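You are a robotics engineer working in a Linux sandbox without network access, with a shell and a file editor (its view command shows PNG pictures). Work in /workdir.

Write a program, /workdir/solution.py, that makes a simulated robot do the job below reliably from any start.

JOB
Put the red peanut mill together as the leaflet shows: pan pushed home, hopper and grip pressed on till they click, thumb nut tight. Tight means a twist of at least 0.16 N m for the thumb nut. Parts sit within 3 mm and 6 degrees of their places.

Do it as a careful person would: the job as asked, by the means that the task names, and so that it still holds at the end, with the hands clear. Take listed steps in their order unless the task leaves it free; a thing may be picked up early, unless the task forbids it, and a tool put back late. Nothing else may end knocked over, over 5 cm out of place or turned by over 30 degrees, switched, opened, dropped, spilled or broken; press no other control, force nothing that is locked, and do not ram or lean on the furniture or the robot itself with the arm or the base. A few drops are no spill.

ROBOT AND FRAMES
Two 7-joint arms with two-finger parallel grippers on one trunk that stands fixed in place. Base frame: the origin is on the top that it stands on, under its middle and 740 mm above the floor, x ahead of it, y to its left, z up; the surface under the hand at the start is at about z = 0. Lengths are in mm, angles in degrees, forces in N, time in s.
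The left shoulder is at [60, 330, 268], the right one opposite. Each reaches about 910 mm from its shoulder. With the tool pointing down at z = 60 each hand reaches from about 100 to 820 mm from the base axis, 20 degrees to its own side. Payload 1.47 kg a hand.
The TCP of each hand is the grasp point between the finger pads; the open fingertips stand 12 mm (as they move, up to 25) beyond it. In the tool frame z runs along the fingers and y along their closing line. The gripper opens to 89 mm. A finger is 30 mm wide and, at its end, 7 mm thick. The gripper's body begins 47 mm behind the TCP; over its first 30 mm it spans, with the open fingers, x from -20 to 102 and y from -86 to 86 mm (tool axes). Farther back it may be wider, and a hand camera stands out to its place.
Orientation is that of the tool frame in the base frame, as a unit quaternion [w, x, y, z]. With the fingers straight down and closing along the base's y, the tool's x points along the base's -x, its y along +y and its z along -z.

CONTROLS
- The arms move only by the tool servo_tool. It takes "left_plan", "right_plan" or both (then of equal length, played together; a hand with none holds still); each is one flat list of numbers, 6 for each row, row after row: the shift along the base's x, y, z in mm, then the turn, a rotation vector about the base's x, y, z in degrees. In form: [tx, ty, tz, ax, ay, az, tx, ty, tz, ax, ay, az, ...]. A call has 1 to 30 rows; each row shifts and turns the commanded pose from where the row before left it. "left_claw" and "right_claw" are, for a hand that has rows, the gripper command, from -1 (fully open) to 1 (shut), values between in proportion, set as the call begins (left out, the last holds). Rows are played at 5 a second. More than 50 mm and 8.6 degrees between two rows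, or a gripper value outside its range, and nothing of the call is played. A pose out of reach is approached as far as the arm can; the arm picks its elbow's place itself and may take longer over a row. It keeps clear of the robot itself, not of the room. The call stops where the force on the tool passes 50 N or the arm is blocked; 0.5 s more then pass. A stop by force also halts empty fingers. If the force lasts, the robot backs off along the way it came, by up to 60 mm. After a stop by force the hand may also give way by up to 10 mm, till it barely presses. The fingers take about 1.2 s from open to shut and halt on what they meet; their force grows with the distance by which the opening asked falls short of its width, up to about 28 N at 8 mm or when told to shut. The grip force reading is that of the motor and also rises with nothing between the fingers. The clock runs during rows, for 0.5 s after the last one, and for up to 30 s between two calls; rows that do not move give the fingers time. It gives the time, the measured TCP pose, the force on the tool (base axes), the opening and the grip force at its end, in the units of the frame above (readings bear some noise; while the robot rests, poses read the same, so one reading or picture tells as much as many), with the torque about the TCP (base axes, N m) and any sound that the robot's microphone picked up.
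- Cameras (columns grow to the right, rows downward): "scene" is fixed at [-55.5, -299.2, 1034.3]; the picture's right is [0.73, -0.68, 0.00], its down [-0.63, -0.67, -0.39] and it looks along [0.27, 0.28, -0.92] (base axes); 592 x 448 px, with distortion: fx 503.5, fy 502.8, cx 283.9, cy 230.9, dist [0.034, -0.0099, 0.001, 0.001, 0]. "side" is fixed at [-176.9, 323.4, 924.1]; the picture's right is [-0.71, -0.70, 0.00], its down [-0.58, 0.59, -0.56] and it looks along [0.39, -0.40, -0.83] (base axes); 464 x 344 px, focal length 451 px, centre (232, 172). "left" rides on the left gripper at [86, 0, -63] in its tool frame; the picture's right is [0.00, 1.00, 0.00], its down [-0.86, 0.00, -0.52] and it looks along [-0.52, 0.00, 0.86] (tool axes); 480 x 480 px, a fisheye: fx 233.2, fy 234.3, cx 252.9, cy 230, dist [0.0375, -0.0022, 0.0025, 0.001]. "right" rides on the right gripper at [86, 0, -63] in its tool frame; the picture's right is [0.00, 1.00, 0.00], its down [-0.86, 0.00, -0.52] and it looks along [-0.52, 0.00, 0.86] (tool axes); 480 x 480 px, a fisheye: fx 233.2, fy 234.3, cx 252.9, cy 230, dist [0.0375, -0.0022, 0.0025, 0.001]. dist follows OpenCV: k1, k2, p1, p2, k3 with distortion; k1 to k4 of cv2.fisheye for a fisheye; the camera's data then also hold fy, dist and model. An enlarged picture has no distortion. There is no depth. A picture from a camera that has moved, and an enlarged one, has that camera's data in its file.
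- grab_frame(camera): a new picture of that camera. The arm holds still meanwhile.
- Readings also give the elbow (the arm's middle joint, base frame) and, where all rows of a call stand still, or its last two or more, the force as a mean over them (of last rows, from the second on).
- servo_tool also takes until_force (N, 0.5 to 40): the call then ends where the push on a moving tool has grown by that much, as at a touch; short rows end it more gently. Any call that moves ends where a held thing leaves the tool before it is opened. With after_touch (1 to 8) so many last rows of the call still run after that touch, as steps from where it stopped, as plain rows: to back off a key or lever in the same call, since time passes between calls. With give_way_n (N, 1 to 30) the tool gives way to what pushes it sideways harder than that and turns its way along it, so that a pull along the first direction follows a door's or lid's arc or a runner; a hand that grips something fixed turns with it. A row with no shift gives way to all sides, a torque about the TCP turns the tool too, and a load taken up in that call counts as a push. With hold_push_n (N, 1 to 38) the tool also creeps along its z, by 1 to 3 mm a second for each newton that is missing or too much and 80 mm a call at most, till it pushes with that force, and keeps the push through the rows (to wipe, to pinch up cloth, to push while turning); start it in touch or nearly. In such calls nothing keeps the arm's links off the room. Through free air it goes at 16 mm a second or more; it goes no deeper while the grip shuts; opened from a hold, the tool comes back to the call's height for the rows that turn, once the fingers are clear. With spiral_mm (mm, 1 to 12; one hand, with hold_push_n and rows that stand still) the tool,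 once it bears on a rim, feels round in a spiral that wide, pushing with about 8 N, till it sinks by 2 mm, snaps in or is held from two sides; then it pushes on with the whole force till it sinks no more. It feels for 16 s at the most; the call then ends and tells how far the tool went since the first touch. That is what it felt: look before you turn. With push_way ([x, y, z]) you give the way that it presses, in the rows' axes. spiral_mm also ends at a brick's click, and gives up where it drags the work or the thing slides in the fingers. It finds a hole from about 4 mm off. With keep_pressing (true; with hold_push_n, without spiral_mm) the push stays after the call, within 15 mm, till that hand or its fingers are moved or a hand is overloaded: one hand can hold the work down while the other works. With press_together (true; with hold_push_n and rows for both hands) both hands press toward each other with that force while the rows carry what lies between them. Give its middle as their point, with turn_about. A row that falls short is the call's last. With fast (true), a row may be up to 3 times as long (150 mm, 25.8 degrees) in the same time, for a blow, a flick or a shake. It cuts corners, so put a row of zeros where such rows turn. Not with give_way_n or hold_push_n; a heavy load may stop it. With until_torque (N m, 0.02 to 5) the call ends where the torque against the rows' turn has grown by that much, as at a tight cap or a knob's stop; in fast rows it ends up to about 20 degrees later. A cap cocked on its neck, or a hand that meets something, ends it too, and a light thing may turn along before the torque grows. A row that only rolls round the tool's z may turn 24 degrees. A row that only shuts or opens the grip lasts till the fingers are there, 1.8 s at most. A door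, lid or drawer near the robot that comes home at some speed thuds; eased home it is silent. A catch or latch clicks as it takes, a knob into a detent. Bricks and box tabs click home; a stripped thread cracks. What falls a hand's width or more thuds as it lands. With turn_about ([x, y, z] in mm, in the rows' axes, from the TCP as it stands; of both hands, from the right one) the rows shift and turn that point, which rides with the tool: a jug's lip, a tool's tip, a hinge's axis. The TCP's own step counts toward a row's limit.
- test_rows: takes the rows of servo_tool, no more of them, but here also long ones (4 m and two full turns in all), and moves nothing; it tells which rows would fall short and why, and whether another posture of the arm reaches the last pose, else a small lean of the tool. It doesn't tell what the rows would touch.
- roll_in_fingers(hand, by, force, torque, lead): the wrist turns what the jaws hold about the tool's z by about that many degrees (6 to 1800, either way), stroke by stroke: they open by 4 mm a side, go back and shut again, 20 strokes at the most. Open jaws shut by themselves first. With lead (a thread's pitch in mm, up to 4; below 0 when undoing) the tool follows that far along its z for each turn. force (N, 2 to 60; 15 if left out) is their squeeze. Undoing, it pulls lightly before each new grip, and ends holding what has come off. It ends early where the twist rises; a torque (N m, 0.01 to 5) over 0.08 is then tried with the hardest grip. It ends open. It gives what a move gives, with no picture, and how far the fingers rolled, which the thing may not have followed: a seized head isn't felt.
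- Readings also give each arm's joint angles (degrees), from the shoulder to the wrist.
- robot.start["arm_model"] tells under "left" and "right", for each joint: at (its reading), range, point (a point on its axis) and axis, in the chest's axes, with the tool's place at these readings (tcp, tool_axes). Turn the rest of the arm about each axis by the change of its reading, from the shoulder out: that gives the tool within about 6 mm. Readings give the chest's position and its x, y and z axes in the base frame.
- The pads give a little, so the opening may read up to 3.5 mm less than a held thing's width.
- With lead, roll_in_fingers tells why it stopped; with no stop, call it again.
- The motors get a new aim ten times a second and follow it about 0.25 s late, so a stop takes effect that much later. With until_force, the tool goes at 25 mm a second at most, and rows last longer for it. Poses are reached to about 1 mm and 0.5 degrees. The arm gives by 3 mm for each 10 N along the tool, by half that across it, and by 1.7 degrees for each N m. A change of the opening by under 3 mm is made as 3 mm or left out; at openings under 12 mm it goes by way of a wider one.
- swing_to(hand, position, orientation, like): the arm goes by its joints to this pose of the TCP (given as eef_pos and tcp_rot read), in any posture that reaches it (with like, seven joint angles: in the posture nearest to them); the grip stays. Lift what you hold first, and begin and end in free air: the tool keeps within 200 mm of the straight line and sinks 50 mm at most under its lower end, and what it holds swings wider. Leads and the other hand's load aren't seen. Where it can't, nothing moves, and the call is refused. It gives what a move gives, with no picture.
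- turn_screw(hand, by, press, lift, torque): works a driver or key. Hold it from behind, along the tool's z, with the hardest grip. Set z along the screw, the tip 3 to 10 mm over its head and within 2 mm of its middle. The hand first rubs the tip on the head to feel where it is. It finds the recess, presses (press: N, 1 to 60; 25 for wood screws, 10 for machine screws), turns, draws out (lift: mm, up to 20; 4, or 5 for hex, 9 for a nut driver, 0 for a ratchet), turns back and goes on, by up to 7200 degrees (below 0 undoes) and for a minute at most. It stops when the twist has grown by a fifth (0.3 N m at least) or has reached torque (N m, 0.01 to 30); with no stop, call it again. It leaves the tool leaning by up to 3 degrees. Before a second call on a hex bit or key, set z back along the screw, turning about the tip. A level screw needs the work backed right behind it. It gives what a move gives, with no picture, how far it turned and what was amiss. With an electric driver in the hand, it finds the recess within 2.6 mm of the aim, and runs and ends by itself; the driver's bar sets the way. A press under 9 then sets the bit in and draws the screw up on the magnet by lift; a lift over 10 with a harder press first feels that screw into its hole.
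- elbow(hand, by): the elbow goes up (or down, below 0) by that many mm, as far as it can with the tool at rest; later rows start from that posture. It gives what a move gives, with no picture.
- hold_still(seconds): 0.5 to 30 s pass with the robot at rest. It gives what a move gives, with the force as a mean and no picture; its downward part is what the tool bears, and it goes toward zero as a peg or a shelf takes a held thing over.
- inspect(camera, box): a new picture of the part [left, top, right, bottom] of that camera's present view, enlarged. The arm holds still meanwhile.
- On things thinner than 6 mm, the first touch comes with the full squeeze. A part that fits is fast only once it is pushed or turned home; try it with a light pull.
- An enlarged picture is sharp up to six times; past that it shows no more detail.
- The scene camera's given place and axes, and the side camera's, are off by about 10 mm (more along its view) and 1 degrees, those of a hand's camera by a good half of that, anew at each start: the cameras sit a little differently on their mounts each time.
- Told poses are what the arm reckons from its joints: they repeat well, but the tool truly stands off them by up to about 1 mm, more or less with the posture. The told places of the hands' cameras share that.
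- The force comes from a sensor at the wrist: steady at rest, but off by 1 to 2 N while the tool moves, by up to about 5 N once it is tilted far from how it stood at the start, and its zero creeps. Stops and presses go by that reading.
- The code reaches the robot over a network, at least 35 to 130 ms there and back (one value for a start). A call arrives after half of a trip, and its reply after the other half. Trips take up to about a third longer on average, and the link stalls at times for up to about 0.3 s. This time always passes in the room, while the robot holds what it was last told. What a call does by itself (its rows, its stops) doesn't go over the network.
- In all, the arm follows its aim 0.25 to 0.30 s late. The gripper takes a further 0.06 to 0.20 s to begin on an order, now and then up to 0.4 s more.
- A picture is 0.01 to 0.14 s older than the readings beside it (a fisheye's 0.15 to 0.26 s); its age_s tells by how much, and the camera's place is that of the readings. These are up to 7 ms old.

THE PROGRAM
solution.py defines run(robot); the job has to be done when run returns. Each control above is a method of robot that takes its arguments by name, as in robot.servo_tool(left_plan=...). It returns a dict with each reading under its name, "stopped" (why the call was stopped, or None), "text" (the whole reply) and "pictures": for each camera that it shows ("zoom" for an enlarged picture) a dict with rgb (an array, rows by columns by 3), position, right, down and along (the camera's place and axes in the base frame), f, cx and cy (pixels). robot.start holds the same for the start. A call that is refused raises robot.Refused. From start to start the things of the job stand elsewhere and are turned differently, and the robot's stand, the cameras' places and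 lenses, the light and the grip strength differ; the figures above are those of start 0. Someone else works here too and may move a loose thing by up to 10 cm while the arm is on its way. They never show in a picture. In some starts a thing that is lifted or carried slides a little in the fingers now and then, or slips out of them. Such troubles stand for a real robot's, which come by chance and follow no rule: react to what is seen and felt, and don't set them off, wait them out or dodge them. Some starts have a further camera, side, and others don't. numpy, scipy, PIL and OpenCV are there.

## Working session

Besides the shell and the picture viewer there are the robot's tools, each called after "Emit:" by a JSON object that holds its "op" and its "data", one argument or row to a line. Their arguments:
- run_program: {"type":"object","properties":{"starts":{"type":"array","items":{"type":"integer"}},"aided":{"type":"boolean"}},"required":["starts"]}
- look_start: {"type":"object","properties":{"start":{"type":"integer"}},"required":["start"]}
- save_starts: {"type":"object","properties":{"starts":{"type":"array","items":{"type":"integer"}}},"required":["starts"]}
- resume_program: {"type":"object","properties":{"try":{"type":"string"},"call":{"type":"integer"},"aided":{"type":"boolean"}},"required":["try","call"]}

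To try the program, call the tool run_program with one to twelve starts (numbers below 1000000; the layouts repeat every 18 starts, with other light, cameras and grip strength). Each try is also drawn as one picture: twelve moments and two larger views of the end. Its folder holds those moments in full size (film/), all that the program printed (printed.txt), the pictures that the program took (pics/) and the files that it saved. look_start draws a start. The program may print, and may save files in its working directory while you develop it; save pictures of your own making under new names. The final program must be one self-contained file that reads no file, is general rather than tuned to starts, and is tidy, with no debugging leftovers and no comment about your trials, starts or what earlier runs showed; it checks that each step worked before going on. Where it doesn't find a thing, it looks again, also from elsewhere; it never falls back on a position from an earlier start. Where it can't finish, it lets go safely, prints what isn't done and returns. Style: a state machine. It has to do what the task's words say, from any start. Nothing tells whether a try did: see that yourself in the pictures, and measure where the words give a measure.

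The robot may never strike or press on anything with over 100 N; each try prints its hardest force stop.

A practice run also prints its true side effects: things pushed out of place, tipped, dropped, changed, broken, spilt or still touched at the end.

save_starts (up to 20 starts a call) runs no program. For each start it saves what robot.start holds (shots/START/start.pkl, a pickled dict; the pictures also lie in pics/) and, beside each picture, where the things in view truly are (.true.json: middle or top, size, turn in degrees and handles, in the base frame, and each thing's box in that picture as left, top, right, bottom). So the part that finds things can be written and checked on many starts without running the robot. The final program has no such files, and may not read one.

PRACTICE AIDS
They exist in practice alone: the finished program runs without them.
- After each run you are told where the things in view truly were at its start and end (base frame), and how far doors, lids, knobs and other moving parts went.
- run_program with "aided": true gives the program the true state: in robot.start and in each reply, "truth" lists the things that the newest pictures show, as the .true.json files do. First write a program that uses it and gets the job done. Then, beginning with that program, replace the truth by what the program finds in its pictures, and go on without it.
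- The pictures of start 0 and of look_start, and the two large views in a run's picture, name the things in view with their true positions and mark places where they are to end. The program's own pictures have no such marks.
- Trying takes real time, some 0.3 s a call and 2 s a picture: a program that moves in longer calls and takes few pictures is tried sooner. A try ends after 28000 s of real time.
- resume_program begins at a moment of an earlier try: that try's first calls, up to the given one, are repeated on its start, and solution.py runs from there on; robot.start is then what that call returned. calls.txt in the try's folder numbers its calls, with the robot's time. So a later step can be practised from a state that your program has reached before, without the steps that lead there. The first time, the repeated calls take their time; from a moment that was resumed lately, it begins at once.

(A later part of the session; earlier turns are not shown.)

```bash
cd /workdir && cat src/a_head.py src/b1_shapes.py src/b2_models.py
```

```text
"""Assembles the peanut mill as its leaflet shows.

Lengths are in mm, angles in degrees, poses are 4 x 4 matrices in the robot's base frame.
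"""
import itertools

import cv2
import numpy as np
from scipy.ndimage import map_coordinates
from scipy.optimize import least_squares
from scipy.spatial.transform import Rotation

HANDS = ("left", "right")
EX, EY, EZ = np.eye(3)


# ---------------------------------------------------------------- poses

def unit(v):
    v = np.asarray(v, float)
    return v / (np.linalg.norm(v, axis=-1, keepdims=True) + 1e-12)


def pose(position=(0, 0, 0), rotation=None):
    T = np.eye(4)
    T[:3, 3] = position
    if rotation is not None:
        T[:3, :3] = rotation
    return T


def shift(x=0.0, y=0.0, z=0.0):
    return pose((x, y, z))


def turn(axis, degrees, about=(0, 0, 0)):
    R = Rotation.from_rotvec(unit(axis) * degrees, degrees=True).as_matrix()
    return pose(np.asarray(about, float) - R @ about, R)


def inv(T):
    return pose(-T[:3, :3].T @ T[:3, 3], T[:3, :3].T)


def apply(T, points):
    return np.asarray(points, float) @ T[:3, :3].T + T[:3, 3]


def rotvec(R):
    return Rotation.from_matrix(R[..., :3, :3]).as_rotvec(degrees=True)


def twist(x):
    """The pose of a shift and a rotation vector in radians."""
    return pose(x[:3], Rotation.from_rotvec(x[3:6]).as_matrix())


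def angle(a, b):
    return float(np.degrees(np.arccos(np.clip(unit(a) @ unit(b), -1, 1))))


def heading(v):
    return float(np.degrees(np.arctan2(v[1], v[0])))


def wrap(degrees, period=360):
    return (degrees + period / 2) % period - period / 2


def gap(A, B):
    """The distance and the angle between two poses."""
    return (float(np.linalg.norm(A[:3, 3] - B[:3, 3])),
            float(np.linalg.norm(rotvec(A[:3, :3] @ B[:3, :3].T))))


def aligning(a, b, about=(0, 0, 0)):
    """The shortest turn that takes direction a to direction b."""
    axis = np.cross(a, b)
    if np.linalg.norm(axis) < 1e-9:
        axis = np.cross(a, (0.6, 0.48, 0.64))
    return turn(axis, angle(a, b), about)


def blend(A, B, s):
    R = Rotation.from_rotvec(s * rotvec(B[:3, :3] @ A[:3, :3].T), degrees=True).as_matrix()
    return pose(A[:3, 3] + s * (B[:3, 3] - A[:3, 3]), R @ A[:3, :3])


def tool_down(position, yaw=0.0, lean=0.0):
    """Fingers down; the camera looks toward yaw, and the tips lean that way."""
    return pose(position) @ turn(EZ, yaw) @ turn(EY, 180 - lean)


# ---------------------------------------------------------------- solid shapes

SMOOTH = np.cos(np.radians(21))


def arc(radius, start=0.0, end=360.0, centre=(0, 0), count=None):
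    count = count or max(4, int(abs(end - start) / 10) + 1)
    a = np.radians(np.linspace(start, end, count, endpoint=abs(end - start) < 360))
    return np.c_[np.cos(a), np.sin(a)] * radius + centre


def rectangle(x0, x1, y0, y1):
    return np.array([(x0, y0), (x1, y0), (x1, y1), (x0, y1)], float)


def along_loop(loop, spacing):
    """Evenly spaced points of a closed polygon, and its direction there."""
    steps = np.roll(loop, -1, 0) - loop
    ends = np.cumsum(np.linalg.norm(steps, axis=1))
    count = max(4, int(ends[-1] / spacing))
    s = (np.arange(count) + 0.5) * ends[-1] / count
    i = np.searchsorted(ends, s)
    return loop[i] + steps[i] - unit(steps[i]) * (ends[i] - s)[:, None], unit(steps[i])


def corners(loop):
    steps = unit(np.roll(loop, -1, 0) - loop)
    return loop[np.sum(steps * np.roll(steps, 1, 0), 1) < SMOOTH]


class Outline:
    """The signed distance to a flat figure: one polygon less the others."""

    def __init__(self, loops):
        self.loops = [np.asarray(loop, float) for loop in loops]
        self.low, self.high = self.loops[0].min(0) - 12, self.loops[0].max(0) + 12
        self.cell = max(0.2, (self.high - self.low).max() / 700)
        mask = np.zeros(np.ceil((self.high - self.low) / self.cell).astype(int)[::-1] + 1, np.uint8)
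        for i, loop in enumerate(self.loops):
            cv2.fillPoly(mask, [np.round((loop - self.low) / self.cell * 16).astype(np.int32)], int(i == 0), shift=4)
        outside, inside = (cv2.distanceTransform(m, cv2.DIST_L2, 0) for m in (1 - mask, mask))
        self.field = (outside - inside + mask) * self.cell

    def distance(self, uv):
        near = np.clip(uv, self.low, self.high)
        value = map_coordinates(self.field, ((near - self.low) / self.cell).T[::-1], order=1, mode="nearest")
        beyond = np.maximum(np.abs(uv - (self.low + self.high) / 2) - (self.high - self.low) / 2 + 12, 0)
        return np.where(np.any(near != uv, 1), np.maximum(value, np.hypot(*beyond.T)), value)


class Prism:
    def __init__(self, loops, bottom, top, edges=True):
        self.outline, self.bottom, self.top, self.edges = Outline(loops), bottom, top, edges
        self.box = np.r_[self.outline.low + 12, bottom], np.r_[self.outline.high - 12, top]

    def distance(self, p):
        a, b = self.outline.distance(p[:, :2]), np.maximum(self.bottom - p[:, 2], p[:, 2] - self.top)
        return np.where((a > 0) & (b > 0), np.hypot(a, b), np.maximum(a, b))

    def creases(self, spacing):
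        """Rows of a point and the edge's direction."""
        heights = along_loop(np.array([(0, self.bottom), (0, self.top)], float), spacing)[0][:, 1]
        for loop in self.outline.loops:
            points, ways = along_loop(loop, spacing)
            yield from ([*p, z, *w, 0] for z in (self.bottom, self.top) for p, w in zip(points, ways))
            yield from ([*c, z, 0, 0, 1] for c in corners(loop) for z in heights[:len(heights) // 2])

    def contours(self, eye, spacing):
        return np.zeros((0, 6))


class Lathe:
    """A counter-clockwise profile of (radius, height), spun about an upright axis."""

    def __init__(self, profile, centre=(0, 0), edges=True):
        self.profile, self.centre, self.edges = np.array(profile, float), np.array(centre, float), edges
        self.outline = Outline([np.where(self.profile == (0, np.nan), -3, self.profile)])
        radius, top = self.profile.max(0)
        self.box = np.r_[self.centre - radius, self.profile[:, 1].min()], np.r_[self.centre + radius, top]

    def distance(self, p):
        return self.outline.distance(np.c_[np.hypot(*(p[:, :2] - self.centre).T), p[:, 2]])

    def creases(self, spacing):
        for radius, z in corners(self.profile):
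            if radius:
                ring = arc(1, count=max(12, int(2 * np.pi * radius / spacing)))
                yield from ([*(self.centre + radius * c), z, -c[1], c[0], 0] for c in ring)

    def contours(self, eye, spacing):
        """Where the surface turns away from the eye."""
        points, ways = along_loop(self.profile, spacing)
        keep = (points[:, 0] > 0) & (ways[:, 1] > 0.05)
        (r, z), (nz, nr) = points[keep].T, (ways[keep] * (-1, 1)).T
        side = eye[:2] - self.centre
        cos = (nr * r - nz * (eye[2] - z)) / (nr * np.hypot(*side) + 1e-9)
        r, z, nr, nz, cos = (np.tile(v[np.abs(cos) < 1], 2) for v in (r, z, nr, nz, cos))
        a = np.arctan2(side[1], side[0]) + np.arccos(cos) * np.repeat((1, -1), len(cos) // 2)
        out = np.c_[np.cos(a), np.sin(a)]
        p = np.c_[self.centre + out * r[:, None], z]
        rows = [np.c_[p, unit(np.cross(np.c_[out * nr[:, None], nz], p - eye))]]
        steps = unit(np.roll(self.profile, -1, 0) - self.profile)
        for (r, z), below, above in zip(self.profile, np.roll(steps, 1, 0), steps):
            if r and SMOOTH <= below @ above:
                out = arc(1, count=int(2 * np.pi * r / spacing))
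                p = np.c_[self.centre + out * r, np.full(len(out), z)]
                facing = [np.sum(np.c_[out * w[1], np.full(len(out), -w[0])] * (eye - p), 1) for w in (below, above)]
                rows.append(np.c_[p, -out[:, 1], out[:, 0], 0 * p[:, 2]][facing[0] * facing[1] < 0])
        return np.vstack(rows)


def block(x0, x1, y0, y1, z0, z1, edges=True):
    return Prism([rectangle(x0, x1, y0, y1)], z0, z1, edges)


class Body:
    """A union of shapes, with the edges that it shows to a camera."""

    def __init__(self, shapes, spacing=1.5):
        self.shapes, self.spacing = shapes, spacing
        self.low = np.min([s.box[0] for s in shapes], 0)
        self.high = np.max([s.box[1] for s in shapes], 0)
        self.centre, self.radius = (self.low + self.high) / 2, np.linalg.norm(self.high - self.low) / 2
        rows = np.array([row for s in shapes if s.edges for row in s.creases(spacing)], float).reshape(-1, 6)
        a = unit(np.cross(rows[:, 3:], (0.36, 0.48, 0.8)))
        ring = arc(max(0.9, spacing / 4), 3, 363, count=32)
        around = rows[:, None, :3] + ring[:, :1] * a[:, None] + ring[:, 1:] * np.cross(rows[:, 3:], a)[:, None]
        filled = (self.distance(around.reshape(-1, 3), 2) < 0.08).reshape(-1, 32).sum(1)
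        self.creases = rows[(np.abs(filled - 17) > 2) & (filled < 29)]

    def distance(self, p, limit=60.0):
        """The signed distance of points, cut off at the limit."""
        d = np.full(len(p), float(limit))
        close = np.flatnonzero(np.all((p > self.low - limit) & (p < self.high + limit), 1))
        for shape in self.shapes if len(close) else ():
            near = close[np.all((p[close] > shape.box[0] - limit) & (p[close] < shape.box[1] + limit), 1)]
            if len(near):
                d[near] = np.minimum(d[near], shape.distance(p[near]))
        return d

    def hides(self, points, eye, depth=0.35):
        """Whether the body lies between each point and the eye."""
        ways = unit(eye - points)
        middle = np.sum((self.centre - points) * ways, 1)
        half = np.sqrt(np.maximum(0, self.radius ** 2 + middle ** 2 - np.sum((self.centre - points) ** 2, 1)))
        first = np.maximum(middle - half, 0.6)
        last = np.minimum(middle + half, np.linalg.norm(eye - points, axis=1) - 12)
        hit = np.flatnonzero((half > 0) & (last > first))
        s = first[hit, None] + (last - first)[hit, None] * np.linspace(0, 1, 48) ** 1.5
        samples = points[hit, None] + s[..., None] * ways[hit, None]
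        hidden = np.zeros(len(points), bool)
        hidden[hit] = (self.distance(samples.reshape(-1, 3), 1) < -depth).reshape(-1, 48).any(1)
        return hidden

    def edges(self, eye, most=None):
        rows = np.vstack([self.creases] + [s.contours(eye, self.spacing) for s in self.shapes if s.edges])
        if most and len(rows) > most:
            rows = rows[np.linspace(0, len(rows) - 1, most).astype(int)]
        return rows[~self.hides(rows[:, :3], eye)]


# ---------------------------------------------------------------- the mill, its parts and its surroundings
# A part's origin is on its underside, on its axis. The mill's front is its -y.

BOARD_TOP = 8.0
ROD_TOP = 164.5
CRANK_THROW = 75.0


def mill_body():
    plate = np.vstack([arc(14, a, a + 90, c) for a, c in
                       ((0, (48, 41)), (90, (-48, 41)), (180, (-48, -81)), (270, (48, -81)))])
    wall = np.array([(27.3, 36), (27.3, -33), (30.3, -40), (39, -40), (39, 43)])
    outlets = [arc(4.5, centre=c, count=20) for c in arc(14.5, count=4)]
    socket = np.vstack([arc(33, 10.1, 169.9, count=20), arc(26.1, 167.2, 12.8, count=20)])
    return Body([Prism([plate], 0, 10), Prism([np.vstack([wall, wall[::-1] * (-1, 1)])], 10, 54),
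                 Prism([rectangle(-39, 39, -40, 43)] + outlets, 54, 62),
                 Prism([socket], 62, 74), Prism([-socket], 62, 74),
                 Lathe([(0, 62), (3, 62), (3, ROD_TOP - 1), (2, ROD_TOP), (0, ROD_TOP)])], 2.5)


def pan_body():
    outer = [(-26, 0), (26, 0), (26, 72), (23, 75), (-23, 75), (-26, 72)]
    return Body([Prism([outer, rectangle(-23.1, 23.1, 3, 71)], 4, 36), Prism([outer], 0, 4),
                 block(-7, 7, -30, 0, 9, 35)], 2.0)


def auger_body():
    bore = arc(3.3, count=20)
    return Body([Lathe([(3.3, 0), (16.2, 0), (17.2, 1), (17.2, 4), (9.4, 24), (9.4, 81.3), (3.3, 81.3)]),
                 Prism([rectangle(-6.5, 6.5, -6.5, 6.5), bore], 81.3, 89.8),
                 Prism([rectangle(-5.3, 5.3, -5.3, 5.3), bore], 89, 91),
                 Lathe([(4, 28), (15.3, 28), (15.3, 55), (4, 55)], edges=False)])


def crank_body():
    outline = np.vstack([arc(14.5, 28.9, 331.1, count=30), arc(11, -140.5, 140.5, (CRANK_THROW, 0), count=28)])
    return Body([Prism([outline, rectangle(-6.8, 6.8, -6.8, 6.8)], 0, 10),
                 Lathe([(0, 10), (4, 10), (4, 24.8), (2.8, 26), (0, 26)], (CRANK_THROW, 0))])


BODIES = {
    "mill": mill_body(),
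    "pan": pan_body(),
    "burr": Body([Lathe([(18, 0), (24.5, 0), (25.5, 1), (25.5, 22.8), (24.3, 24), (21.4, 24)]),
                  block(24, 33.6, -5, 5, 0, 11.2), block(-33.6, -24, -5, 5, 0, 11.2)]),
    "auger": auger_body(),
    "hopper": Body([Lathe([(25.9, 0), (29.5, 0), (29.5, 56), (25.9, 56)])], 2.0),
    "cover": Body([Lathe([(10, 0), (24.4, 0), (25.4, 1), (25.4, 7), (29.5, 7), (29.5, 16.5), (28, 18), (10, 18)])]),
    "crank": crank_body(),
    "nut": Body([Lathe([(3.3, 0), (9, 0), (9, 4), (13.4, 4), (13.4, 15), (3.3, 15)])], 1.0),
    "grip": Body([Lathe([(0, 17), (4.3, 17), (4.3, 0), (12, 0), (12, 18), (14.5, 24), (14.5, 30.5), (13.6, 33.2),
                         (12, 35.2), (9.6, 36.6), (6, 38), (0, 38)])], 1.0),
    "board": Body([block(-310, 310, -140, 140, 0, BOARD_TOP)], 12.0),
    "fittings": Body([block(125, 135, 30, 80, BOARD_TOP, 16), block(175, 185, 30, 80, BOARD_TOP, 16),
                      Lathe([(0, BOARD_TOP), (2.8, BOARD_TOP), (2.8, 24), (0, 24)], (215, -70))]),
    "leaflet": Body([Prism([[(0, 0), (193, 0), (150, 263), (146, 265)]], -210, 210)], 12.0),
}

# The table, the robot's stand and the feet of its arms, in the base frame.
TABLE = Body([block(-90, 900, -900, 900, -40, 0, False)])
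STAND = Body([Lathe([(0, 0), (52, 0), (52, 50), (36, 76), (24, 100), (0, 100)]), block(-115, 80, -27, 27, 100, 121),
              Lathe([(0, 120), (20, 120), (24, 300), (45, 700), (0, 700)], (-14, 0))], 4.0)
FOOT = Body([Lathe([(0, 0), (64, 0), (64, 10), (50, 10), (50, 320), (0, 320)])], 4.0)

# Where each part belongs, in the mill's frame.
SEATS = {"mill": shift(), "pan": shift(0, -39, 10), "burr": shift(z=62), "auger": shift(z=62), "hopper": shift(z=74),
         "cover": shift(z=123), "crank": shift(z=143.3), "nut": shift(z=154), "grip": shift(CRANK_THROW, 0, 154)}


# ---------------------------------------------------------------- the gripper, in the tool's frame

FULL_OPENING = 88.8
FINGER = Body([block(-15.5, 15.5, 0.3, 7.5, -38, 0.3, False), block(-12, 12, 6, 13, -50, -7, False),
               block(-15, 15, 3, 45, -85, -38, False)])
PALM = Body([block(-26, 33, -56, 56, -150, -44, False)])


def fingertip(opening):
    """How far the fingertips stand beyond the TCP."""
    return float(np.sqrt(54.7 ** 2 - (opening / 2 - 9.4) ** 2) - 30)


def gripper_screens(tool, opening):
    finger = shift(0, opening / 2, fingertip(opening))
    return [(FINGER, tool @ finger), (FINGER, tool @ turn(EZ, 180) @ finger), (PALM, tool)]
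```

```bash
cd /workdir && cat src/b3_vision.py src/c_arm.py
```

```text
# ---------------------------------------------------------------- pictures and pose fitting

class View:
    """A picture with its camera's pose, and what of the robot stands in front of the lens."""

    def __init__(self, picture, camera, screens=()):
        self.rgb, self.camera, self.screens = picture["rgb"], camera, list(screens)
        self.focal = np.array([picture["f"], picture.get("fy", picture["f"])])
        self.middle = np.array([picture["cx"], picture["cy"]])
        self.fisheye = picture["dist"] if picture.get("model") == "fisheye" else None
        self.cache = {}

    @property
    def eye(self):
        return self.camera[:3, 3]

    def project(self, points):
        p = (np.atleast_2d(points) - self.eye) @ self.camera[:3, :3]
        if self.fisheye is None:
            return p[:, :2] / np.maximum(p[:, 2:], 1) * self.focal + self.middle
        r = np.hypot(p[:, 0], p[:, 1]) + 1e-9
        t = np.arctan2(r, p[:, 2])
        bent = t * np.polyval([*self.fisheye[::-1], 1], t * t)
        return p[:, :2] * (bent / r)[:, None] * self.focal + self.middle

    def covers(self, uv, border=3):
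        inside = np.all((uv > border) & (uv < np.array(self.rgb.shape[1::-1]) - 1 - border), 1)
        if self.fisheye is not None:
            inside &= np.linalg.norm((uv - self.middle) / self.focal, axis=1) < 1.08
        return inside

    def scale(self, point):
        """Pixels for each mm at a point."""
        return self.focal[0] / np.linalg.norm(point - self.eye)

    def tones(self):
        return np.log(self.rgb.astype(np.float32) + 30)

    def slopes(self, blur):
        """The picture's gradients and their noise."""
        if blur not in self.cache:
            smooth = cv2.GaussianBlur(self.tones(), (0, 0), blur)
            gx, gy = (cv2.Sobel(smooth, cv2.CV_32F, *d, scale=blur / 8) for d in ((1, 0), (0, 1)))
            noise = np.median(np.sqrt(np.sum(gx[::3, ::3] ** 2 + gy[::3, ::3] ** 2, 2)))
            self.cache[blur] = gx, gy, float(np.clip(noise, 0.003, 0.012))
        return self.cache[blur]

    def profiles(self, uv, normals, offsets, blur):
        """How clear an edge crosses each normal at each offset, from 0 to 1."""
        gx, gy, noise = self.slopes(blur)
        at = (uv[:, None] + offsets[:, None] * normals[:, None]).astype(np.float32)
        gx, gy = (cv2.remap(g, at, None, cv2.INTER_LINEAR) for g in (gx, gy))
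        nx, ny = normals.T[:, :, None, None]
        across, along = np.sum((gx * nx + gy * ny) ** 2, 2), np.sum((gx * ny - gy * nx) ** 2, 2)
        strength = np.sqrt(np.maximum(0, across - 4 * along - noise ** 2))
        return np.sqrt(across), strength / (strength + 4 * noise)


def visible_edges(pieces, T, view, others=(), most=900):
    """Edge points and directions, in the base frame, of pieces (body, pose) that move with T."""
    placed = [(body, T @ at) for body, at in pieces]
    found = []
    for i, (body, at) in enumerate(placed):
        rows = body.edges(apply(inv(at), view.eye), most)
        points, ways = apply(at, rows[:, :3]), rows[:, 3:] @ at[:3, :3].T
        keep = view.covers(view.project(points)) & (np.abs(np.sum(unit(points - view.eye) * ways, 1)) < 0.97)
        for cover, where in placed[:i] + placed[i + 1:] + list(others) + view.screens:
            back = inv(where)
            keep[keep] = ~cover.hides(apply(back, points[keep]), apply(back, view.eye))
        found.append(np.c_[points, ways][keep])
    return np.vstack(found)


class Trace:
    """The edges that one view shows near a model's edges, and how the model's edges move with its pose."""

    def __init__(self, view, rows, pivot, reach):
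        points = rows[:, :3]
        self.scale = view.scale(points.mean(0))
        self.uv = view.project(points)
        flow = np.stack([view.project(points + 0.1 * e) - self.uv for e in np.eye(3)], 2) * 10
        normals = unit(np.einsum("nij,nj->ni", flow, rows[:, 3:]))[:, ::-1] * (1, -1)
        push = np.einsum("ni,nij->nj", normals, flow)
        self.jacobian = np.c_[push, np.cross(points - pivot, push)]
        span = max(4.0, reach * self.scale)
        self.step = 2.0 if span > 45 else 1.0
        self.offsets = np.arange(-np.ceil(span / self.step), np.ceil(span / self.step) + 1) * self.step
        height, clear = view.profiles(self.uv, normals, self.offsets, 1.8 if span > 45 else 1.1)
        before, here, after = height[:, :-2], height[:, 1:-1], height[:, 2:]
        peak = (here > before) & (here >= after)
        self.peaks = np.pad(clear[:, 1:-1] * peak, ((0, 0), (1, 1)))
        exact = self.offsets[1:-1] + self.step * (after - before) / (2 * np.maximum(2 * here - before - after, 1e-9))
        best = np.argsort(-self.peaks[:, 1:-1], 1)[:, :7]
        self.places = np.take_along_axis(exact * peak, best, 1)
        self.weights = np.take_along_axis(self.peaks[:, 1:-1], best, 1)

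    def merits(self, moves, width):
        """For many small moves of the model, how near its edges come to those of the picture."""
        near = np.exp(-0.5 * ((self.offsets[:, None, None] - self.places) / max(width * self.scale, 1)) ** 2)
        table = (near * self.weights).max(2)
        table[[0, -1]] = 0
        index = np.clip(np.rint((moves @ self.jacobian.T - self.offsets[0]) / self.step), 0, len(table) - 1)
        return table[index.astype(int), np.arange(table.shape[1])].mean(1)

    def pull(self, move, width):
        """The weight and the miss in pixels of each edge point."""
        miss = self.places - (self.jacobian @ move)[:, None]
        width = max(width * self.scale, 0.7)
        near = self.weights * np.exp(-0.5 * (miss / width) ** 2)
        total = near.sum(1) + 1e-9
        return total / (total + 0.15) / (width ** 2 + 1), np.sum(near * miss, 1) / total

    def support(self, move):
        miss = self.places - (self.jacobian @ move)[:, None]
        return (self.weights * np.exp(-0.5 * (miss / max(0.4 * self.scale, 0.9)) ** 2)).max(1).mean()


class Fit:
    """The pose at which a model's edges match those of some views."""

    def __init__(self, pieces, guess, views, spread, others=(), pivot=None, search=True, play=0.5):
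        """spread: how far the guess may be off, in mm along and degrees about the base axes."""
        self.pose, self.score, self.scores, self.information = guess, 0.0, [0.0], np.zeros((6, 6))
        centre = pieces[0][0].centre if pivot is None else pivot
        sigma = np.r_[spread[:3], np.radians(spread[3:])] + 1e-4
        wide = min(30.0, 2 * (sigma[:3].max() + 0.6 * pieces[0][0].radius * sigma[3:].max()))
        stages = [(max(wide, 4.0), 250), (max(wide / 3, 3.0), 400)] if search else []
        for stage, (reach, most) in enumerate(stages + [(2.5, 700), (1.5, 900)]):
            self.pivot = apply(self.pose, centre)
            seen = [(view, visible_edges(pieces, self.pose, view, others, most)) for view in views]
            traces = [Trace(view, rows, self.pivot, reach) for view, rows in seen if len(rows) > 12]
            if not traces:
                return
            off = np.r_[self.pivot - apply(guess, centre), np.radians(rotvec(self.pose @ inv(guess)))]
            if stage < len(stages):
                move = self.explore(traces, off, sigma, sigma / (1 + 1.5 * stage), reach)
                moves = self.settle(traces, move, off, sigma, play, (reach / 12, reach / 20))
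            else:
                moves = self.settle(traces, np.zeros(6), off, sigma, play, (reach / 3.5, reach / 5, reach / 8))
            self.pose = pose(self.pivot) @ twist(moves[0]) @ pose(-self.pivot) @ self.pose
        self.scores = [trace.support(move) for trace, move in zip(traces, moves[1:])]
        self.score = float(np.mean(self.scores))

    @staticmethod
    def explore(traces, off, sigma, scatter, reach):
        """A random search that narrows down on the best moves."""
        random = np.random.default_rng(0)
        best = np.zeros((1, 6))
        for count, narrow, width in ((1500, 1.0, 1 / 7), (700, 0.35, 1 / 11), (500, 0.15, 1 / 18)):
            moves = np.vstack([best, best[np.arange(count) % len(best)] +
                               random.normal(size=(count, 6)) * scatter * narrow])
            merit = np.mean([trace.merits(moves, reach * width) for trace in traces], 0)
            best = moves[np.argsort(0.002 * np.sum(((moves + off) / sigma) ** 2, 1) - merit)[:20]]
        return best[0]

    def settle(self, traces, move, off, sigma, play, widths):
        """Weighted least squares; each camera may stand off its told place by about the play."""
        size = 6 + 3 * len(traces)
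        x = np.r_[move, np.zeros(size - 6)]
        prior = np.r_[sigma, np.full(size - 6, play if len(traces) > 1 else 1e-3)] ** -2.0
        maps = [np.c_[np.eye(6), np.eye(6, 3) @ np.eye(3, size - 6, 3 * i)] for i in range(len(traces))]
        for width in np.repeat(widths, 4):
            H, g = np.zeros((size, size)), np.zeros(size)
            for trace, M in zip(traces, maps):
                weight, miss = trace.pull(M @ x, width)
                J = trace.jacobian @ M
                H, g = H + 0.4 * J.T @ (J * weight[:, None]), g + 0.4 * J.T @ (weight * miss)
            x = x + np.linalg.solve(H + np.diag(prior), g - prior * (x + np.r_[off, np.zeros(size - 6)]))
        self.information = H[:6, :6]
        return [x[:6]] + [M @ x for M in maps]


def solve_mount(sightings, mount, mill):
    """A camera's true pose on its hand and the mill's pose, from the mill's fits in views from several sides.

    A sighting is the tool's pose and the fit that was made with the camera on the given mount.
    """
    def unpack(x):
        return mount @ twist(x[:6]), pose(x[6:9]) @ mill @ turn(EZ, np.degrees(x[9]))

    def misses(x):
        truly, place = unpack(x)
        found = [x[:3] / 6, x[3:6] / 0.012, [(place[2, 3] - BOARD_TOP) / 0.4]]
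        for tool, fit in sightings:
            drift = tool @ mount @ inv(truly) @ inv(tool) @ place @ inv(fit.pose)
            miss = np.r_[apply(drift, fit.pivot) - fit.pivot, np.radians(rotvec(drift))]
            doubt = np.linalg.inv(fit.information + 1e-6 * np.eye(6)) * 9 + np.diag([0.5] * 3 + [0.002] * 3) ** 2
            found.append(np.linalg.solve(np.linalg.cholesky(doubt), miss))
        return np.concatenate(found)

    result = least_squares(misses, np.zeros(10), loss="soft_l1", x_scale=[1, 1, 1, .005, .005, .005, 1, 1, 1, .005])
    return *unpack(result.x), float(np.sqrt(np.mean(result.fun ** 2)))


# ---------------------------------------------------------------- arm kinematics

class Arm:
    """Forward and inverse kinematics of one arm, for many postures at once."""

    EASY = np.array([45.0, -15.0, -10.0, 120.0, 0.0, 80.0, 0.0])
    STIFFNESS = np.array([0.15, 0.6, 1.0, 0.3, 0.7, 0.3, 0.05])
    LIMITS = np.array([(-120, 170), (-105, 105), (-170, 170), (20, 174), (-175, 175), (-70, 140), (-175, 175)]).T
    SEEDS = np.array([[0, -20, 0, 125, 0, 80, 0], [50, -50, -60, 125, -40, 80, 0], [-50, -50, 60, 125, 40, 80, 0],
                      [0, -10, 0, 150, 100, 60, 0], [0, -10, 0, 150, -100, 60, 0],
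                      [0, -10, 0, 155, 150, -30, 0], [0, -10, 0, 155, -150, -30, 0]], float)

    def __init__(self, model, chest):
        self.at = np.array(model["at"])
        self.low, self.high = np.clip(np.array(model["range"]).T, *self.LIMITS)
        self.points = apply(chest, model["point"])
        self.axes = unit(model["axis"]) @ chest[:3, :3].T
        u, _, v = np.linalg.svd(np.array(model["tool_axes"]).T)
        self.tool = chest @ pose(model["tcp"], u @ v)
        self.cross = np.array([np.cross(a, np.eye(3)).T for a in self.axes])

    def chain(self, q):
        """The tool's poses, and the points and axes of the joints."""
        q = np.radians(np.atleast_2d(q) - self.at)
        R, t = np.tile(np.eye(3), (len(q), 1, 1)), np.zeros((len(q), 3))
        points, axes = [], []
        for i, K in enumerate(self.cross):
            points.append(R @ self.points[i] + t)
            axes.append(R @ self.axes[i])
            s, c = np.sin(q[:, i])[:, None, None], np.cos(q[:, i])[:, None, None]
            R = R @ (np.eye(3) + s * K + (1 - c) * (K @ K))
            t = points[-1] - R @ self.points[i]
        T = np.tile(np.eye(4), (len(q), 1, 1))
        T[:, :3, :3], T[:, :3, 3] = R, t
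        return T @ self.tool, np.stack(points, 1), np.stack(axes, 1)

    def margin(self, q):
        return np.minimum(q - self.low, self.high - q).min(-1)

    def solve(self, goals, q, steps=25, relax=0.0):
        """Postures for the goals, starting from q; relax draws them toward an easy one."""
        q = np.array(np.broadcast_to(q, (max(len(goals), len(np.atleast_2d(q))), 7)), float)
        for step in range(steps + 1):
            T, points, axes = self.chain(q)
            swing = rotvec(goals[:, :3, :3] @ T[:, :3, :3].transpose(0, 2, 1))
            error = np.c_[(goals[:, :3, 3] - T[:, :3, 3]) / 4, swing]
            size = np.linalg.norm(error, axis=1)
            if step == steps or (not relax and size.max() < 0.05):
                return q, size < 0.3
            arms = np.cross(axes, T[:, None, :3, 3] - points) * np.radians(1) / 4
            J = np.concatenate([arms, axes], 2).transpose(0, 2, 1)
            pull = np.zeros_like(q)
            if relax and step < steps - 4:
                pull = self.STIFFNESS * (self.EASY - q) * 0.25
                pull += np.maximum(0, self.low + 22 - q) - np.maximum(0, q - self.high + 22)
                pull = np.clip(pull * relax, -12, 12)
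            error = error * np.minimum(1, 35 / (size + 1e-9))[:, None] - np.einsum("nij,nj->ni", J, pull)
            x = np.linalg.solve(J @ J.transpose(0, 2, 1) + 0.003 * np.eye(6), error[..., None])[..., 0]
            q = np.clip(q + pull + np.einsum("nij,ni->nj", J, x), self.low + 1, self.high - 1)

    def postures(self, goals):
        """Several postures for each goal: the goals' indices and the joint angles."""
        index = np.repeat(np.arange(len(goals)), len(self.SEEDS))
        q = np.tile(self.SEEDS, (len(goals), 1))
        wrist = goals[index, :3, 3] - 200 * goals[index, :3, 2] - self.points[0]
        q[:, 0] += np.degrees(np.arctan2(wrist[:, 1], wrist[:, 0])) * self.axes[0, 2]
        T, _, axes = self.chain(q)
        across, wanted = T[:, :3, 0], goals[index, :3, 0]
        roll = np.arctan2(np.sum(np.cross(across, wanted) * axes[:, 6], 1), np.sum(across * wanted, 1))
        q[:, 6] = np.clip(np.degrees(roll), -150, 150)
        q, reached = self.solve(goals[index], q, 28, 1.0)
        return index[reached], q[reached]

    def balls(self, q):
        """The tool's poses, and spheres round the links from the shoulder to the flange."""
        T, p, axes = self.chain(q)
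        forearm, last = unit(axes[:, 4] * np.sum(axes[:, 4] * (p[:, 4] - p[:, 3]), 1)[:, None]), T[:, :3, 2]
        centres = ([p[:, 1] + t * (p[:, 2] - p[:, 1]) for t in (0, 0.35, 0.7)] + [p[:, 3]] +
                   [p[:, 4] - s * forearm for s in (290, 210, 135, 65, 0)] + [p[:, 6] - s * last for s in (95, 35)])
        radii = np.broadcast_to(np.array([80, 72, 68, 85, 62, 54, 52, 52, 58, 48, 46])[:, None], (len(T), 11, 1))
        return T, np.concatenate([np.stack(centres, 1), radii], 2)

    def strain(self, q):
        """How far a posture is from an easy one and how near to the joints' ends."""
        near = np.maximum(0, 25 - np.minimum(q - self.low, self.high - q))
        return (self.STIFFNESS * (q - self.EASY) ** 2).sum(-1) / 4000 + (near ** 2).sum(-1) / 150
```

```bash
cd /workdir && cat src/d_rig.py src/e_space.py src/f_find.py
```

```text
# ---------------------------------------------------------------- the robot

class Trouble(Exception):
    """A step didn't go as planned."""


class Refusal(Trouble):
    """The robot wouldn't carry out a call."""


def told_camera(picture):
    u, _, v = np.linalg.svd(np.c_[picture["right"], picture["down"], picture["along"]])
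    return pose(picture["position"], u @ v)


class Rig:
    """The robot's controls and latest readings, in terms of poses."""

    def __init__(self, robot):
        self.robot, self.now, self.heard = robot, robot.start, ""
        chest = pose(self.now["chest position"], np.array(self.now["chest axes"]).T)
        self.arms = {hand: Arm(self.now["arm_model"][hand], chest) for hand in HANDS}
        self.lenses = {hand: self.now["pictures"][hand] for hand in HANDS}
        self.mounts = {hand: inv(self.tool(hand)) @ told_camera(self.lenses[hand]) for hand in HANDS}
        self.aims = {hand: self.tool(hand) for hand in HANDS}
        self.settled = False

    def call(self, name, **arguments):
        try:
            reply = getattr(self.robot, name)(**arguments)
        except self.robot.Refused as refusal:
            raise Refusal(f"{name} was refused: {refusal}") from None
        if "left_eef_pos" in reply:
            self.now = reply
        self.heard += reply["text"]
        return reply

    def tool(self, hand):
        w, x, y, z = self.now[hand + "_tcp_rot"]
        return pose(self.now[hand + "_eef_pos"], Rotation.from_quat((x, y, z, w)).as_matrix())

    def joints(self, hand):
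        return np.array(self.now[hand + "_joint angles"], float)

    def opening(self, hand):
        return float(np.clip(self.now[hand + "_width"], 0, FULL_OPENING))

    def force(self, hand):
        return np.array(self.now[hand + "_force"], float)

    def rows(self, hand, rows, **options):
        """Plays the rows; tells whether they were stopped."""
        self.settled = False
        return bool(self.call("servo_tool", **{hand + "_plan": np.ravel(rows).tolist()}, **options)["stopped"])

    def step(self, hand, offset, swing=(0, 0, 0), speed=100.0, **options):
        """Shifts and turns the commanded pose; tells whether that was stopped."""
        count = max(1, int(np.ceil(max(np.linalg.norm(offset) * 5 / speed, np.linalg.norm(swing) / 6))))
        row = np.r_[offset, swing] / count
        stopped = any(self.rows(hand, [row] * min(30, count - done), **options) for done in range(0, count, 30))
        aim = self.aims[hand]
        aim = pose(aim[:3, 3] + offset, turn(swing, np.linalg.norm(swing))[:3, :3] @ aim[:3, :3])
        self.aims[hand] = self.tool(hand) if stopped else aim
        return stopped

    def move(self, hand, goal, speed=100.0, **options):
        """Goes straight to a pose, making up for some of the last miss; tells whether it was stopped."""
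        here = self.aims[hand] = blend(self.aims[hand], self.tool(hand), 0.3)
        return self.step(hand, goal[:3, 3] - here[:3, 3], rotvec(goal @ inv(here)), speed, **options)

    def swing(self, hand, posture):
        goal = self.arms[hand].chain(posture)[0][0]
        x, y, z, w = Rotation.from_matrix(goal[:3, :3]).as_quat().tolist()
        self.settled = False
        reply = self.call("swing_to", hand=hand, position=goal[:3, 3].tolist(), orientation=[w, x, y, z],
                          like=posture.tolist())
        self.aims[hand] = goal
        if gap(self.tool(hand), goal)[0] > 5:
            self.aims[hand] = self.tool(hand)
            raise Trouble(f"the {hand} arm was held up: {reply['stopped']}")

    def jaws(self, hand, opening):
        self.rows(hand, np.zeros(6), **{hand + "_claw": float(np.clip(1 - 2 * opening / FULL_OPENING, -1, 1))})

    def rest(self):
        if not self.settled:
            self.call("hold_still", seconds=0.5)
        self.settled = True

    def look(self, hand, point, radius):
        """An enlarged picture of the surroundings of a point."""
        self.rest()
        tool = self.tool(hand)
        lens = View(self.lenses[hand], tool @ self.mounts[hand])
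        size = np.array(lens.rgb.shape[1::-1])
        half = np.clip(radius * lens.scale(point), size.min() / 12, size.min() / 3.6)
        middle = np.clip(lens.project(point)[0], half, size - half)
        box = np.rint(np.r_[middle - half, middle + half]).astype(int).tolist()
        picture = self.call("inspect", camera=hand, box=box)["pictures"]["zoom"]
        screens = [screen for each in HANDS for screen in gripper_screens(self.tool(each), self.opening(each))]
        return View(picture, lens.camera, screens)


# ---------------------------------------------------------------- keeping clear

def fill(x0, x1, y0, y1, z0, z1, radius, margin):
    """Rows of a centre and a radius: spheres that fill a box, and a margin round it."""
    rows = [np.linspace(a + 0.8 * radius, b - 0.8 * radius, 1 + int(np.ceil((b - a - 1.6 * radius) / 1.4 / radius)))
            if b - a > 2 * radius else [(a + b) / 2] for a, b in ((x0, x1), (y0, y1), (z0, z1))]
    return np.array([(*centre, radius + margin) for centre in itertools.product(*rows)])


PAD_BALLS = np.vstack([fill(-15, 15, 0, 7, -9, 0, 3.5, 0.3), fill(-15, 15, 0, 12.5, -38, -7, 6.25, 0.5)])
SHELL_BALLS = np.vstack([fill(-24, 28, -52, 52, -72, -47, 9, 2), fill(-32, 34, -54, 54, -160, -68, 22, 3),
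                         fill(73, 110, -13, 13, -102, -63, 10, 4), fill(35, 75, -12, 12, -130, -95, 14, 3),
                         fill(-57, -30, -25, 25, -125, -80, 13.5, 3), fill(-38, 38, -52, 52, -185, -145, 25, 3)])
HULL_BALLS = np.array([(0, 25, -5, 38), (0, -25, -5, 38), (0, 50, -60, 42), (0, -50, -60, 42), (0, 0, -115, 66),
                       (88, 0, -84, 34), (-42, 0, -102, 36), (0, 0, -165, 54)], float)


def gripper_balls(opening):
    tip = fingertip(opening)
    knuckle = np.array([0, np.interp(opening, (0, 44, 89), (39, 58, 74)), np.interp(opening, (0, 44, 89), (-42, -52, -68))])
    links = np.linspace((0, opening / 2 + 15, tip - 40), knuckle, 4)
    finger = np.vstack([PAD_BALLS + (0, opening / 2, tip, 0), np.c_[links, np.full(4, 15.0)]])
    return np.vstack([finger, finger * (1, -1, 1, 1), SHELL_BALLS])


def body_balls(body):
    balls = fill(*np.ravel([body.low, body.high], "F"), 5.5, 1)
    return balls[body.distance(balls[:, :3]) < 2]


def carried(poses, balls):
    """The spheres at each of the poses."""
    poses = np.reshape(poses, (-1, 4, 4))
    centres = balls[:, :3] @ poses[:, :3, :3].transpose(0, 2, 1) + poses[:, None, :3, 3]
    return np.concatenate([centres, np.broadcast_to(balls[:, 3:], (len(poses), len(balls), 1))], 2)


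def room_among(things, balls):
    """For each set of spheres, how far it is from the things (body, pose), up to 25 mm."""
    centres, radii = balls[..., :3].reshape(-1, 3), balls[..., 3].ravel()
    room = np.full(len(radii), 25.0)
    for group in (np.flatnonzero(radii <= 18), np.flatnonzero(radii > 18)):
        if len(group):
            points, size = centres[group], radii[group]
            limit = size.max() + 25
            low, high = points.min(0) - limit, points.max(0) + limit
            for body, at in things:
                middle, half = apply(at, body.centre), np.abs(at[:3, :3]) @ (body.high - body.centre)
                if np.all((middle + half > low) & (middle - half < high)):
                    room[group] = np.minimum(room[group], body.distance(apply(inv(at), points), limit) - size)
    return room.reshape(balls.shape[:2]).min(1)


def room_between(balls, others):
    """For each set of spheres, how far it is from the other spheres."""
    others = others if others.ndim == 3 else others[None]
    apart = np.linalg.norm(balls[:, :, None, :3] - others[:, None, :, :3], axis=3)
    return (apart - balls[:, :, None, 3] - others[:, None, :, 3]).min((1, 2))


def whole_arm(arm, q):
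    tools, links = arm.balls(q)
    return np.concatenate([links, carried(tools, HULL_BALLS)], 1)


def arm_room(arm, q, things):
    """How far the links are from the things, and the wrist and hand from the upper arm."""
    balls = whole_arm(arm, q)
    return np.minimum(room_among(things, balls[:, 3:11]), room_between(balls[:, 8:], balls[:, :3]) + 10)


def reach(arm, ways, things):
    """For each way (poses that the tool goes through) the least strain, and the posture to begin it in."""
    costs, firsts = np.full(len(ways), np.inf), np.zeros((len(ways), 7))
    wrists = ways[:, :, :3, 3] - 200 * ways[:, :, :3, 2]
    near = np.flatnonzero(np.linalg.norm(wrists - arm.points[0], axis=2).max(1) < 720)
    if not len(near):
        return costs, firsts
    index, first = arm.postures(ways[near, 0])
    index, q, cost = near[index], first, np.zeros(len(first))
    for station in range(ways.shape[1]):
        if not len(q):
            return costs, firsts
        q, reached = arm.solve(ways[index, station], q, 8)
        room = arm_room(arm, q, things)
        cost = np.maximum(cost, arm.strain(q) + np.maximum(0, 20 - room) / 15)
        good = reached & (arm.margin(q) > 4) & (room > 3)
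        index, first, q, cost = index[good], first[good], q[good], cost[good]
    order = np.argsort(-cost)
    costs[index[order]], firsts[index[order]] = cost[order], first[order]
    return costs, firsts


class Router:
    """Finds swings that take an arm from one posture to another, clear of the things and the other arm."""

    def __init__(self, arm, things, balls, other):
        self.arm, self.things, self.balls, self.other = arm, things, balls, other

    def room(self, q):
        hand = room_among(self.things, carried(self.arm.chain(q)[0], self.balls))
        apart = room_between(whole_arm(self.arm, q), self.other)
        return np.min([hand, arm_room(self.arm, q, self.things) + 8, apart], 0)

    def clear(self, a, b):
        """Whether the swing keeps its distance; near its ends it needs no more than they have."""
        for spacing in (12.0, 1.5):
            q = np.linspace(a, b, 3 + int(np.abs(b - a).max() / spacing))
            room, tcp = self.room(q), self.arm.chain(q)[0][:, :3, 3]
            needed = [room[end] - 2 + 0.12 * np.linalg.norm(tcp - tcp[end], axis=1) for end in (0, -1)]
            if np.any(room < np.minimum(np.minimum(*needed), 16)):
                return False
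        return True

    def raised(self, q, heights):
        tool = self.arm.chain(q)[0][0]
        higher, reached = self.arm.solve(np.array([shift(z=h) @ tool for h in heights]), q, 16, 0.3)
        return [each for each in higher[reached & (self.room(higher) > 12)] if self.clear(q, each)]

    def pieces(self, a, b):
        """The swing cut into pieces that neither sag nor stray far from a straight line."""
        tcp = self.arm.chain(np.linspace(a, b, 13))[0][:, :3, 3]
        stray = np.linalg.norm(np.cross(tcp - tcp[0], unit(tcp[-1] - tcp[0])), axis=1).max()
        if stray < 120 and tcp[:, 2].min() > min(tcp[0, 2], tcp[-1, 2]) - 25 and np.abs(b - a).max() < 170:
            return [b]
        return self.pieces(a, (a + b) / 2) + self.pieces((a + b) / 2, b)

    def stops(self, start, goal):
        """Lists of postures to go by, the plainest first."""
        yield []
        ups, downs = (self.raised(q, (50, 110, 190, 280)) for q in (start, goal))
        pairs = itertools.product([[]] + [[q] for q in ups], [[]] + [[q] for q in downs])
        lifts = sorted((a + b for a, b in pairs), key=lambda way: sum(self.arm.chain(q)[0][0, 2, 3] for q in way))
        yield from lifts[1:]
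        a, b = (ups or [start])[-1], (downs or [goal])[-1]
        middles = (a + b) / 2 + np.random.default_rng(0).normal(size=(300, 7)) * (35, 25, 25, 25, 35, 30, 40)
        middles = middles[(self.arm.margin(middles) > 3) & (self.room(middles) > 20)]
        for middle in sorted(middles, key=lambda q: np.linalg.norm(q - (a + b) / 2))[:60]:
            yield ups[-1:] + [middle] + downs[-1:]

    def route(self, start, goal):
        for stops in self.stops(start, goal):
            legs = list(itertools.pairwise([start, *stops, goal]))
            if all(self.clear(*leg) for leg in legs):
                return [q for leg in legs for q in self.pieces(*leg)]
        return None


# ---------------------------------------------------------------- finding things

BENCH = np.array([(-80.0, -640.0), (720.0, 640.0)])


class Chart:
    """The edges of some views, sorted by direction and laid onto level planes over the table."""

    CELL, LEVEL, WAYS = 2.0, 4.0, 8

    def __init__(self, views, bounds=BENCH):
        self.low = bounds[0]
        self.size = tuple(((bounds[1] - bounds[0]) / self.CELL).astype(int))
        self.sheets = [sheet for sheet in map(self.flatten, views) if sheet]
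        self.layers = {}

    def flatten(self, view):
        """A view's edges as if they lay on the table, on a grid of 1 mm."""
        def grid(low, high, cell):
            xy = np.stack(np.meshgrid(*(np.arange(a, b, cell) for a, b in zip(low, high))), 2)
            uv = view.project(np.c_[xy.reshape(-1, 2), np.zeros(xy.size // 2)])
            return xy, uv.reshape(xy.shape).astype(np.float32), view.covers(uv).reshape(xy.shape[:2])

        xy, _, seen = grid(self.low - 60, self.low + np.array(self.size) * self.CELL + 60, 10)
        if not seen.any():
            return None
        low = xy[seen].min(0) - 10
        _, uv, seen = grid(low, xy[seen].max(0) + 10, 1)
        zoom = view.scale(np.r_[xy.mean((0, 1)), 0])
        tones = cv2.GaussianBlur(view.tones(), (0, 0), max(0.5, 0.5 * zoom))
        flat = cv2.GaussianBlur(cv2.remap(tones, uv, None, cv2.INTER_LINEAR), (0, 0), 0.7)
        gx, gy = (cv2.Sobel(flat, cv2.CV_32F, *d, scale=1 / 8) for d in ((1, 0), (0, 1)))
        xx, xy, yy = ((a * b).sum(2) for a, b in ((gx, gx), (gx, gy), (gy, gy)))
        noise = np.clip(np.median(np.sqrt(xx + yy)[seen]), 0.004, 0.012)
        ways = []
        for c, s in arc(1, 0, 180, count=self.WAYS + 1)[:-1]:
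            across = c * c * xx + 2 * c * s * xy + s * s * yy
            strength = np.sqrt(np.maximum(0, across - 6 * (xx + yy - across) - 2 * noise ** 2))
            ways.append(cv2.dilate((250 * seen * strength / (strength + 4 * noise)).astype(np.uint8), np.ones((3, 3))))
        return view.eye, low, ways, seen.astype(np.uint8)

    def layer(self, level):
        if level not in self.layers:
            total, most = np.zeros((2, self.WAYS, *self.size[::-1]), np.uint16)
            count = np.zeros(self.size[::-1], np.uint16)
            for eye, low, ways, seen in self.sheets:
                grow = eye[2] / (eye[2] - level * self.LEVEL)
                warp = np.c_[np.eye(2) * grow * self.CELL, eye[:2] + (self.low - eye[:2]) * grow - low]
                laid = [cv2.warpAffine(m, warp, self.size, flags=cv2.INTER_LINEAR | cv2.WARP_INVERSE_MAP)
                        for m in ways + [seen]]
                total, most, count = total + laid[:-1], np.maximum(most, laid[:-1]), count + laid[-1]
            self.layers[level] = ((most + total // np.maximum(count, 1)) // 2).astype(np.uint8)
        return self.layers[level]

    def match(self, rows):
        """How well edges (rows of a point and a direction) fit when shifted to each cell."""
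        total = np.zeros(self.size[::-1], np.uint16)
        cells = np.rint(rows[:, :3] / (self.CELL, self.CELL, self.LEVEL)).astype(int)
        ways = np.rint(np.arctan2(rows[:, 3], -rows[:, 4]) / np.pi * self.WAYS).astype(int) % self.WAYS
        width, height = self.size
        for (x, y, level), way in zip(cells, ways):
            if abs(x) < width and abs(y) < height:
                total[max(0, -y):height - max(0, y), max(0, -x):width - max(0, x)] += \
                    self.layer(level)[way, max(0, y):height + min(0, y), max(0, x):width + min(0, x)]
        return total.astype(np.float32) / (250 * len(rows))

    def search(self, body, attitude, yaws, heights, count, allowed=None):
        """The best matches of a body that rests in an attitude, as scores and poses."""
        rest = shift(z=-apply(attitude, body.creases[:, :3])[:, 2].min()) @ attitude
        rest = pose(-apply(rest, body.centre) * (1, 1, 0)) @ rest
        rows = body.edges(apply(inv(rest), (0, 0, 450)))
        rows = rows[np.abs(rows[:, 3:] @ rest[2, :3]) < 0.75]
        rows = rows[np.random.default_rng(0).permutation(len(rows))[:70 if len(yaws) > 6 else 200]]
        placings = [shift(z=z) @ turn(EZ, yaw) @ rest for yaw in yaws for z in heights]
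        best, which = np.zeros(self.size[::-1], np.float32), np.zeros(self.size[::-1], int)
        for i, T in enumerate(placings):
            score = self.match(np.c_[apply(T, rows[:, :3]), rows[:, 3:] @ T[:3, :3].T])
            which[score > best] = i
            best = np.maximum(best, score)
        y, x = np.nonzero((best >= cv2.dilate(best, np.ones((9, 9)))) & (best > 0.3 * best.max()))
        poses = np.array([pose((*(self.low + self.CELL * np.array(cell)), 0)) @ placings[i]
                          for *cell, i in zip(x, y, which[y, x])]).reshape(-1, 4, 4)
        order = np.argsort(-best[y, x])
        if allowed and len(order):
            order = order[allowed(poses[order])]
        return [(float(best[y[i], x[i]]), poses[i]) for i in order[:count]]


def best_views(views, point, count):
    """The sharpest of the views that have a point well in them."""
    views = [view for view in views if view.covers(view.project(point), 14 * view.scale(point))[0]]
    return sorted(views, key=lambda view: -view.scale(point))[:count]


def best_fit(body, guesses, views, spread, others=(), **options):
    fits = [Fit([(body, np.eye(4))], guess, views, spread, others, **options) for guess in guesses]
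    return max(fits, key=lambda fit: fit.score)
```

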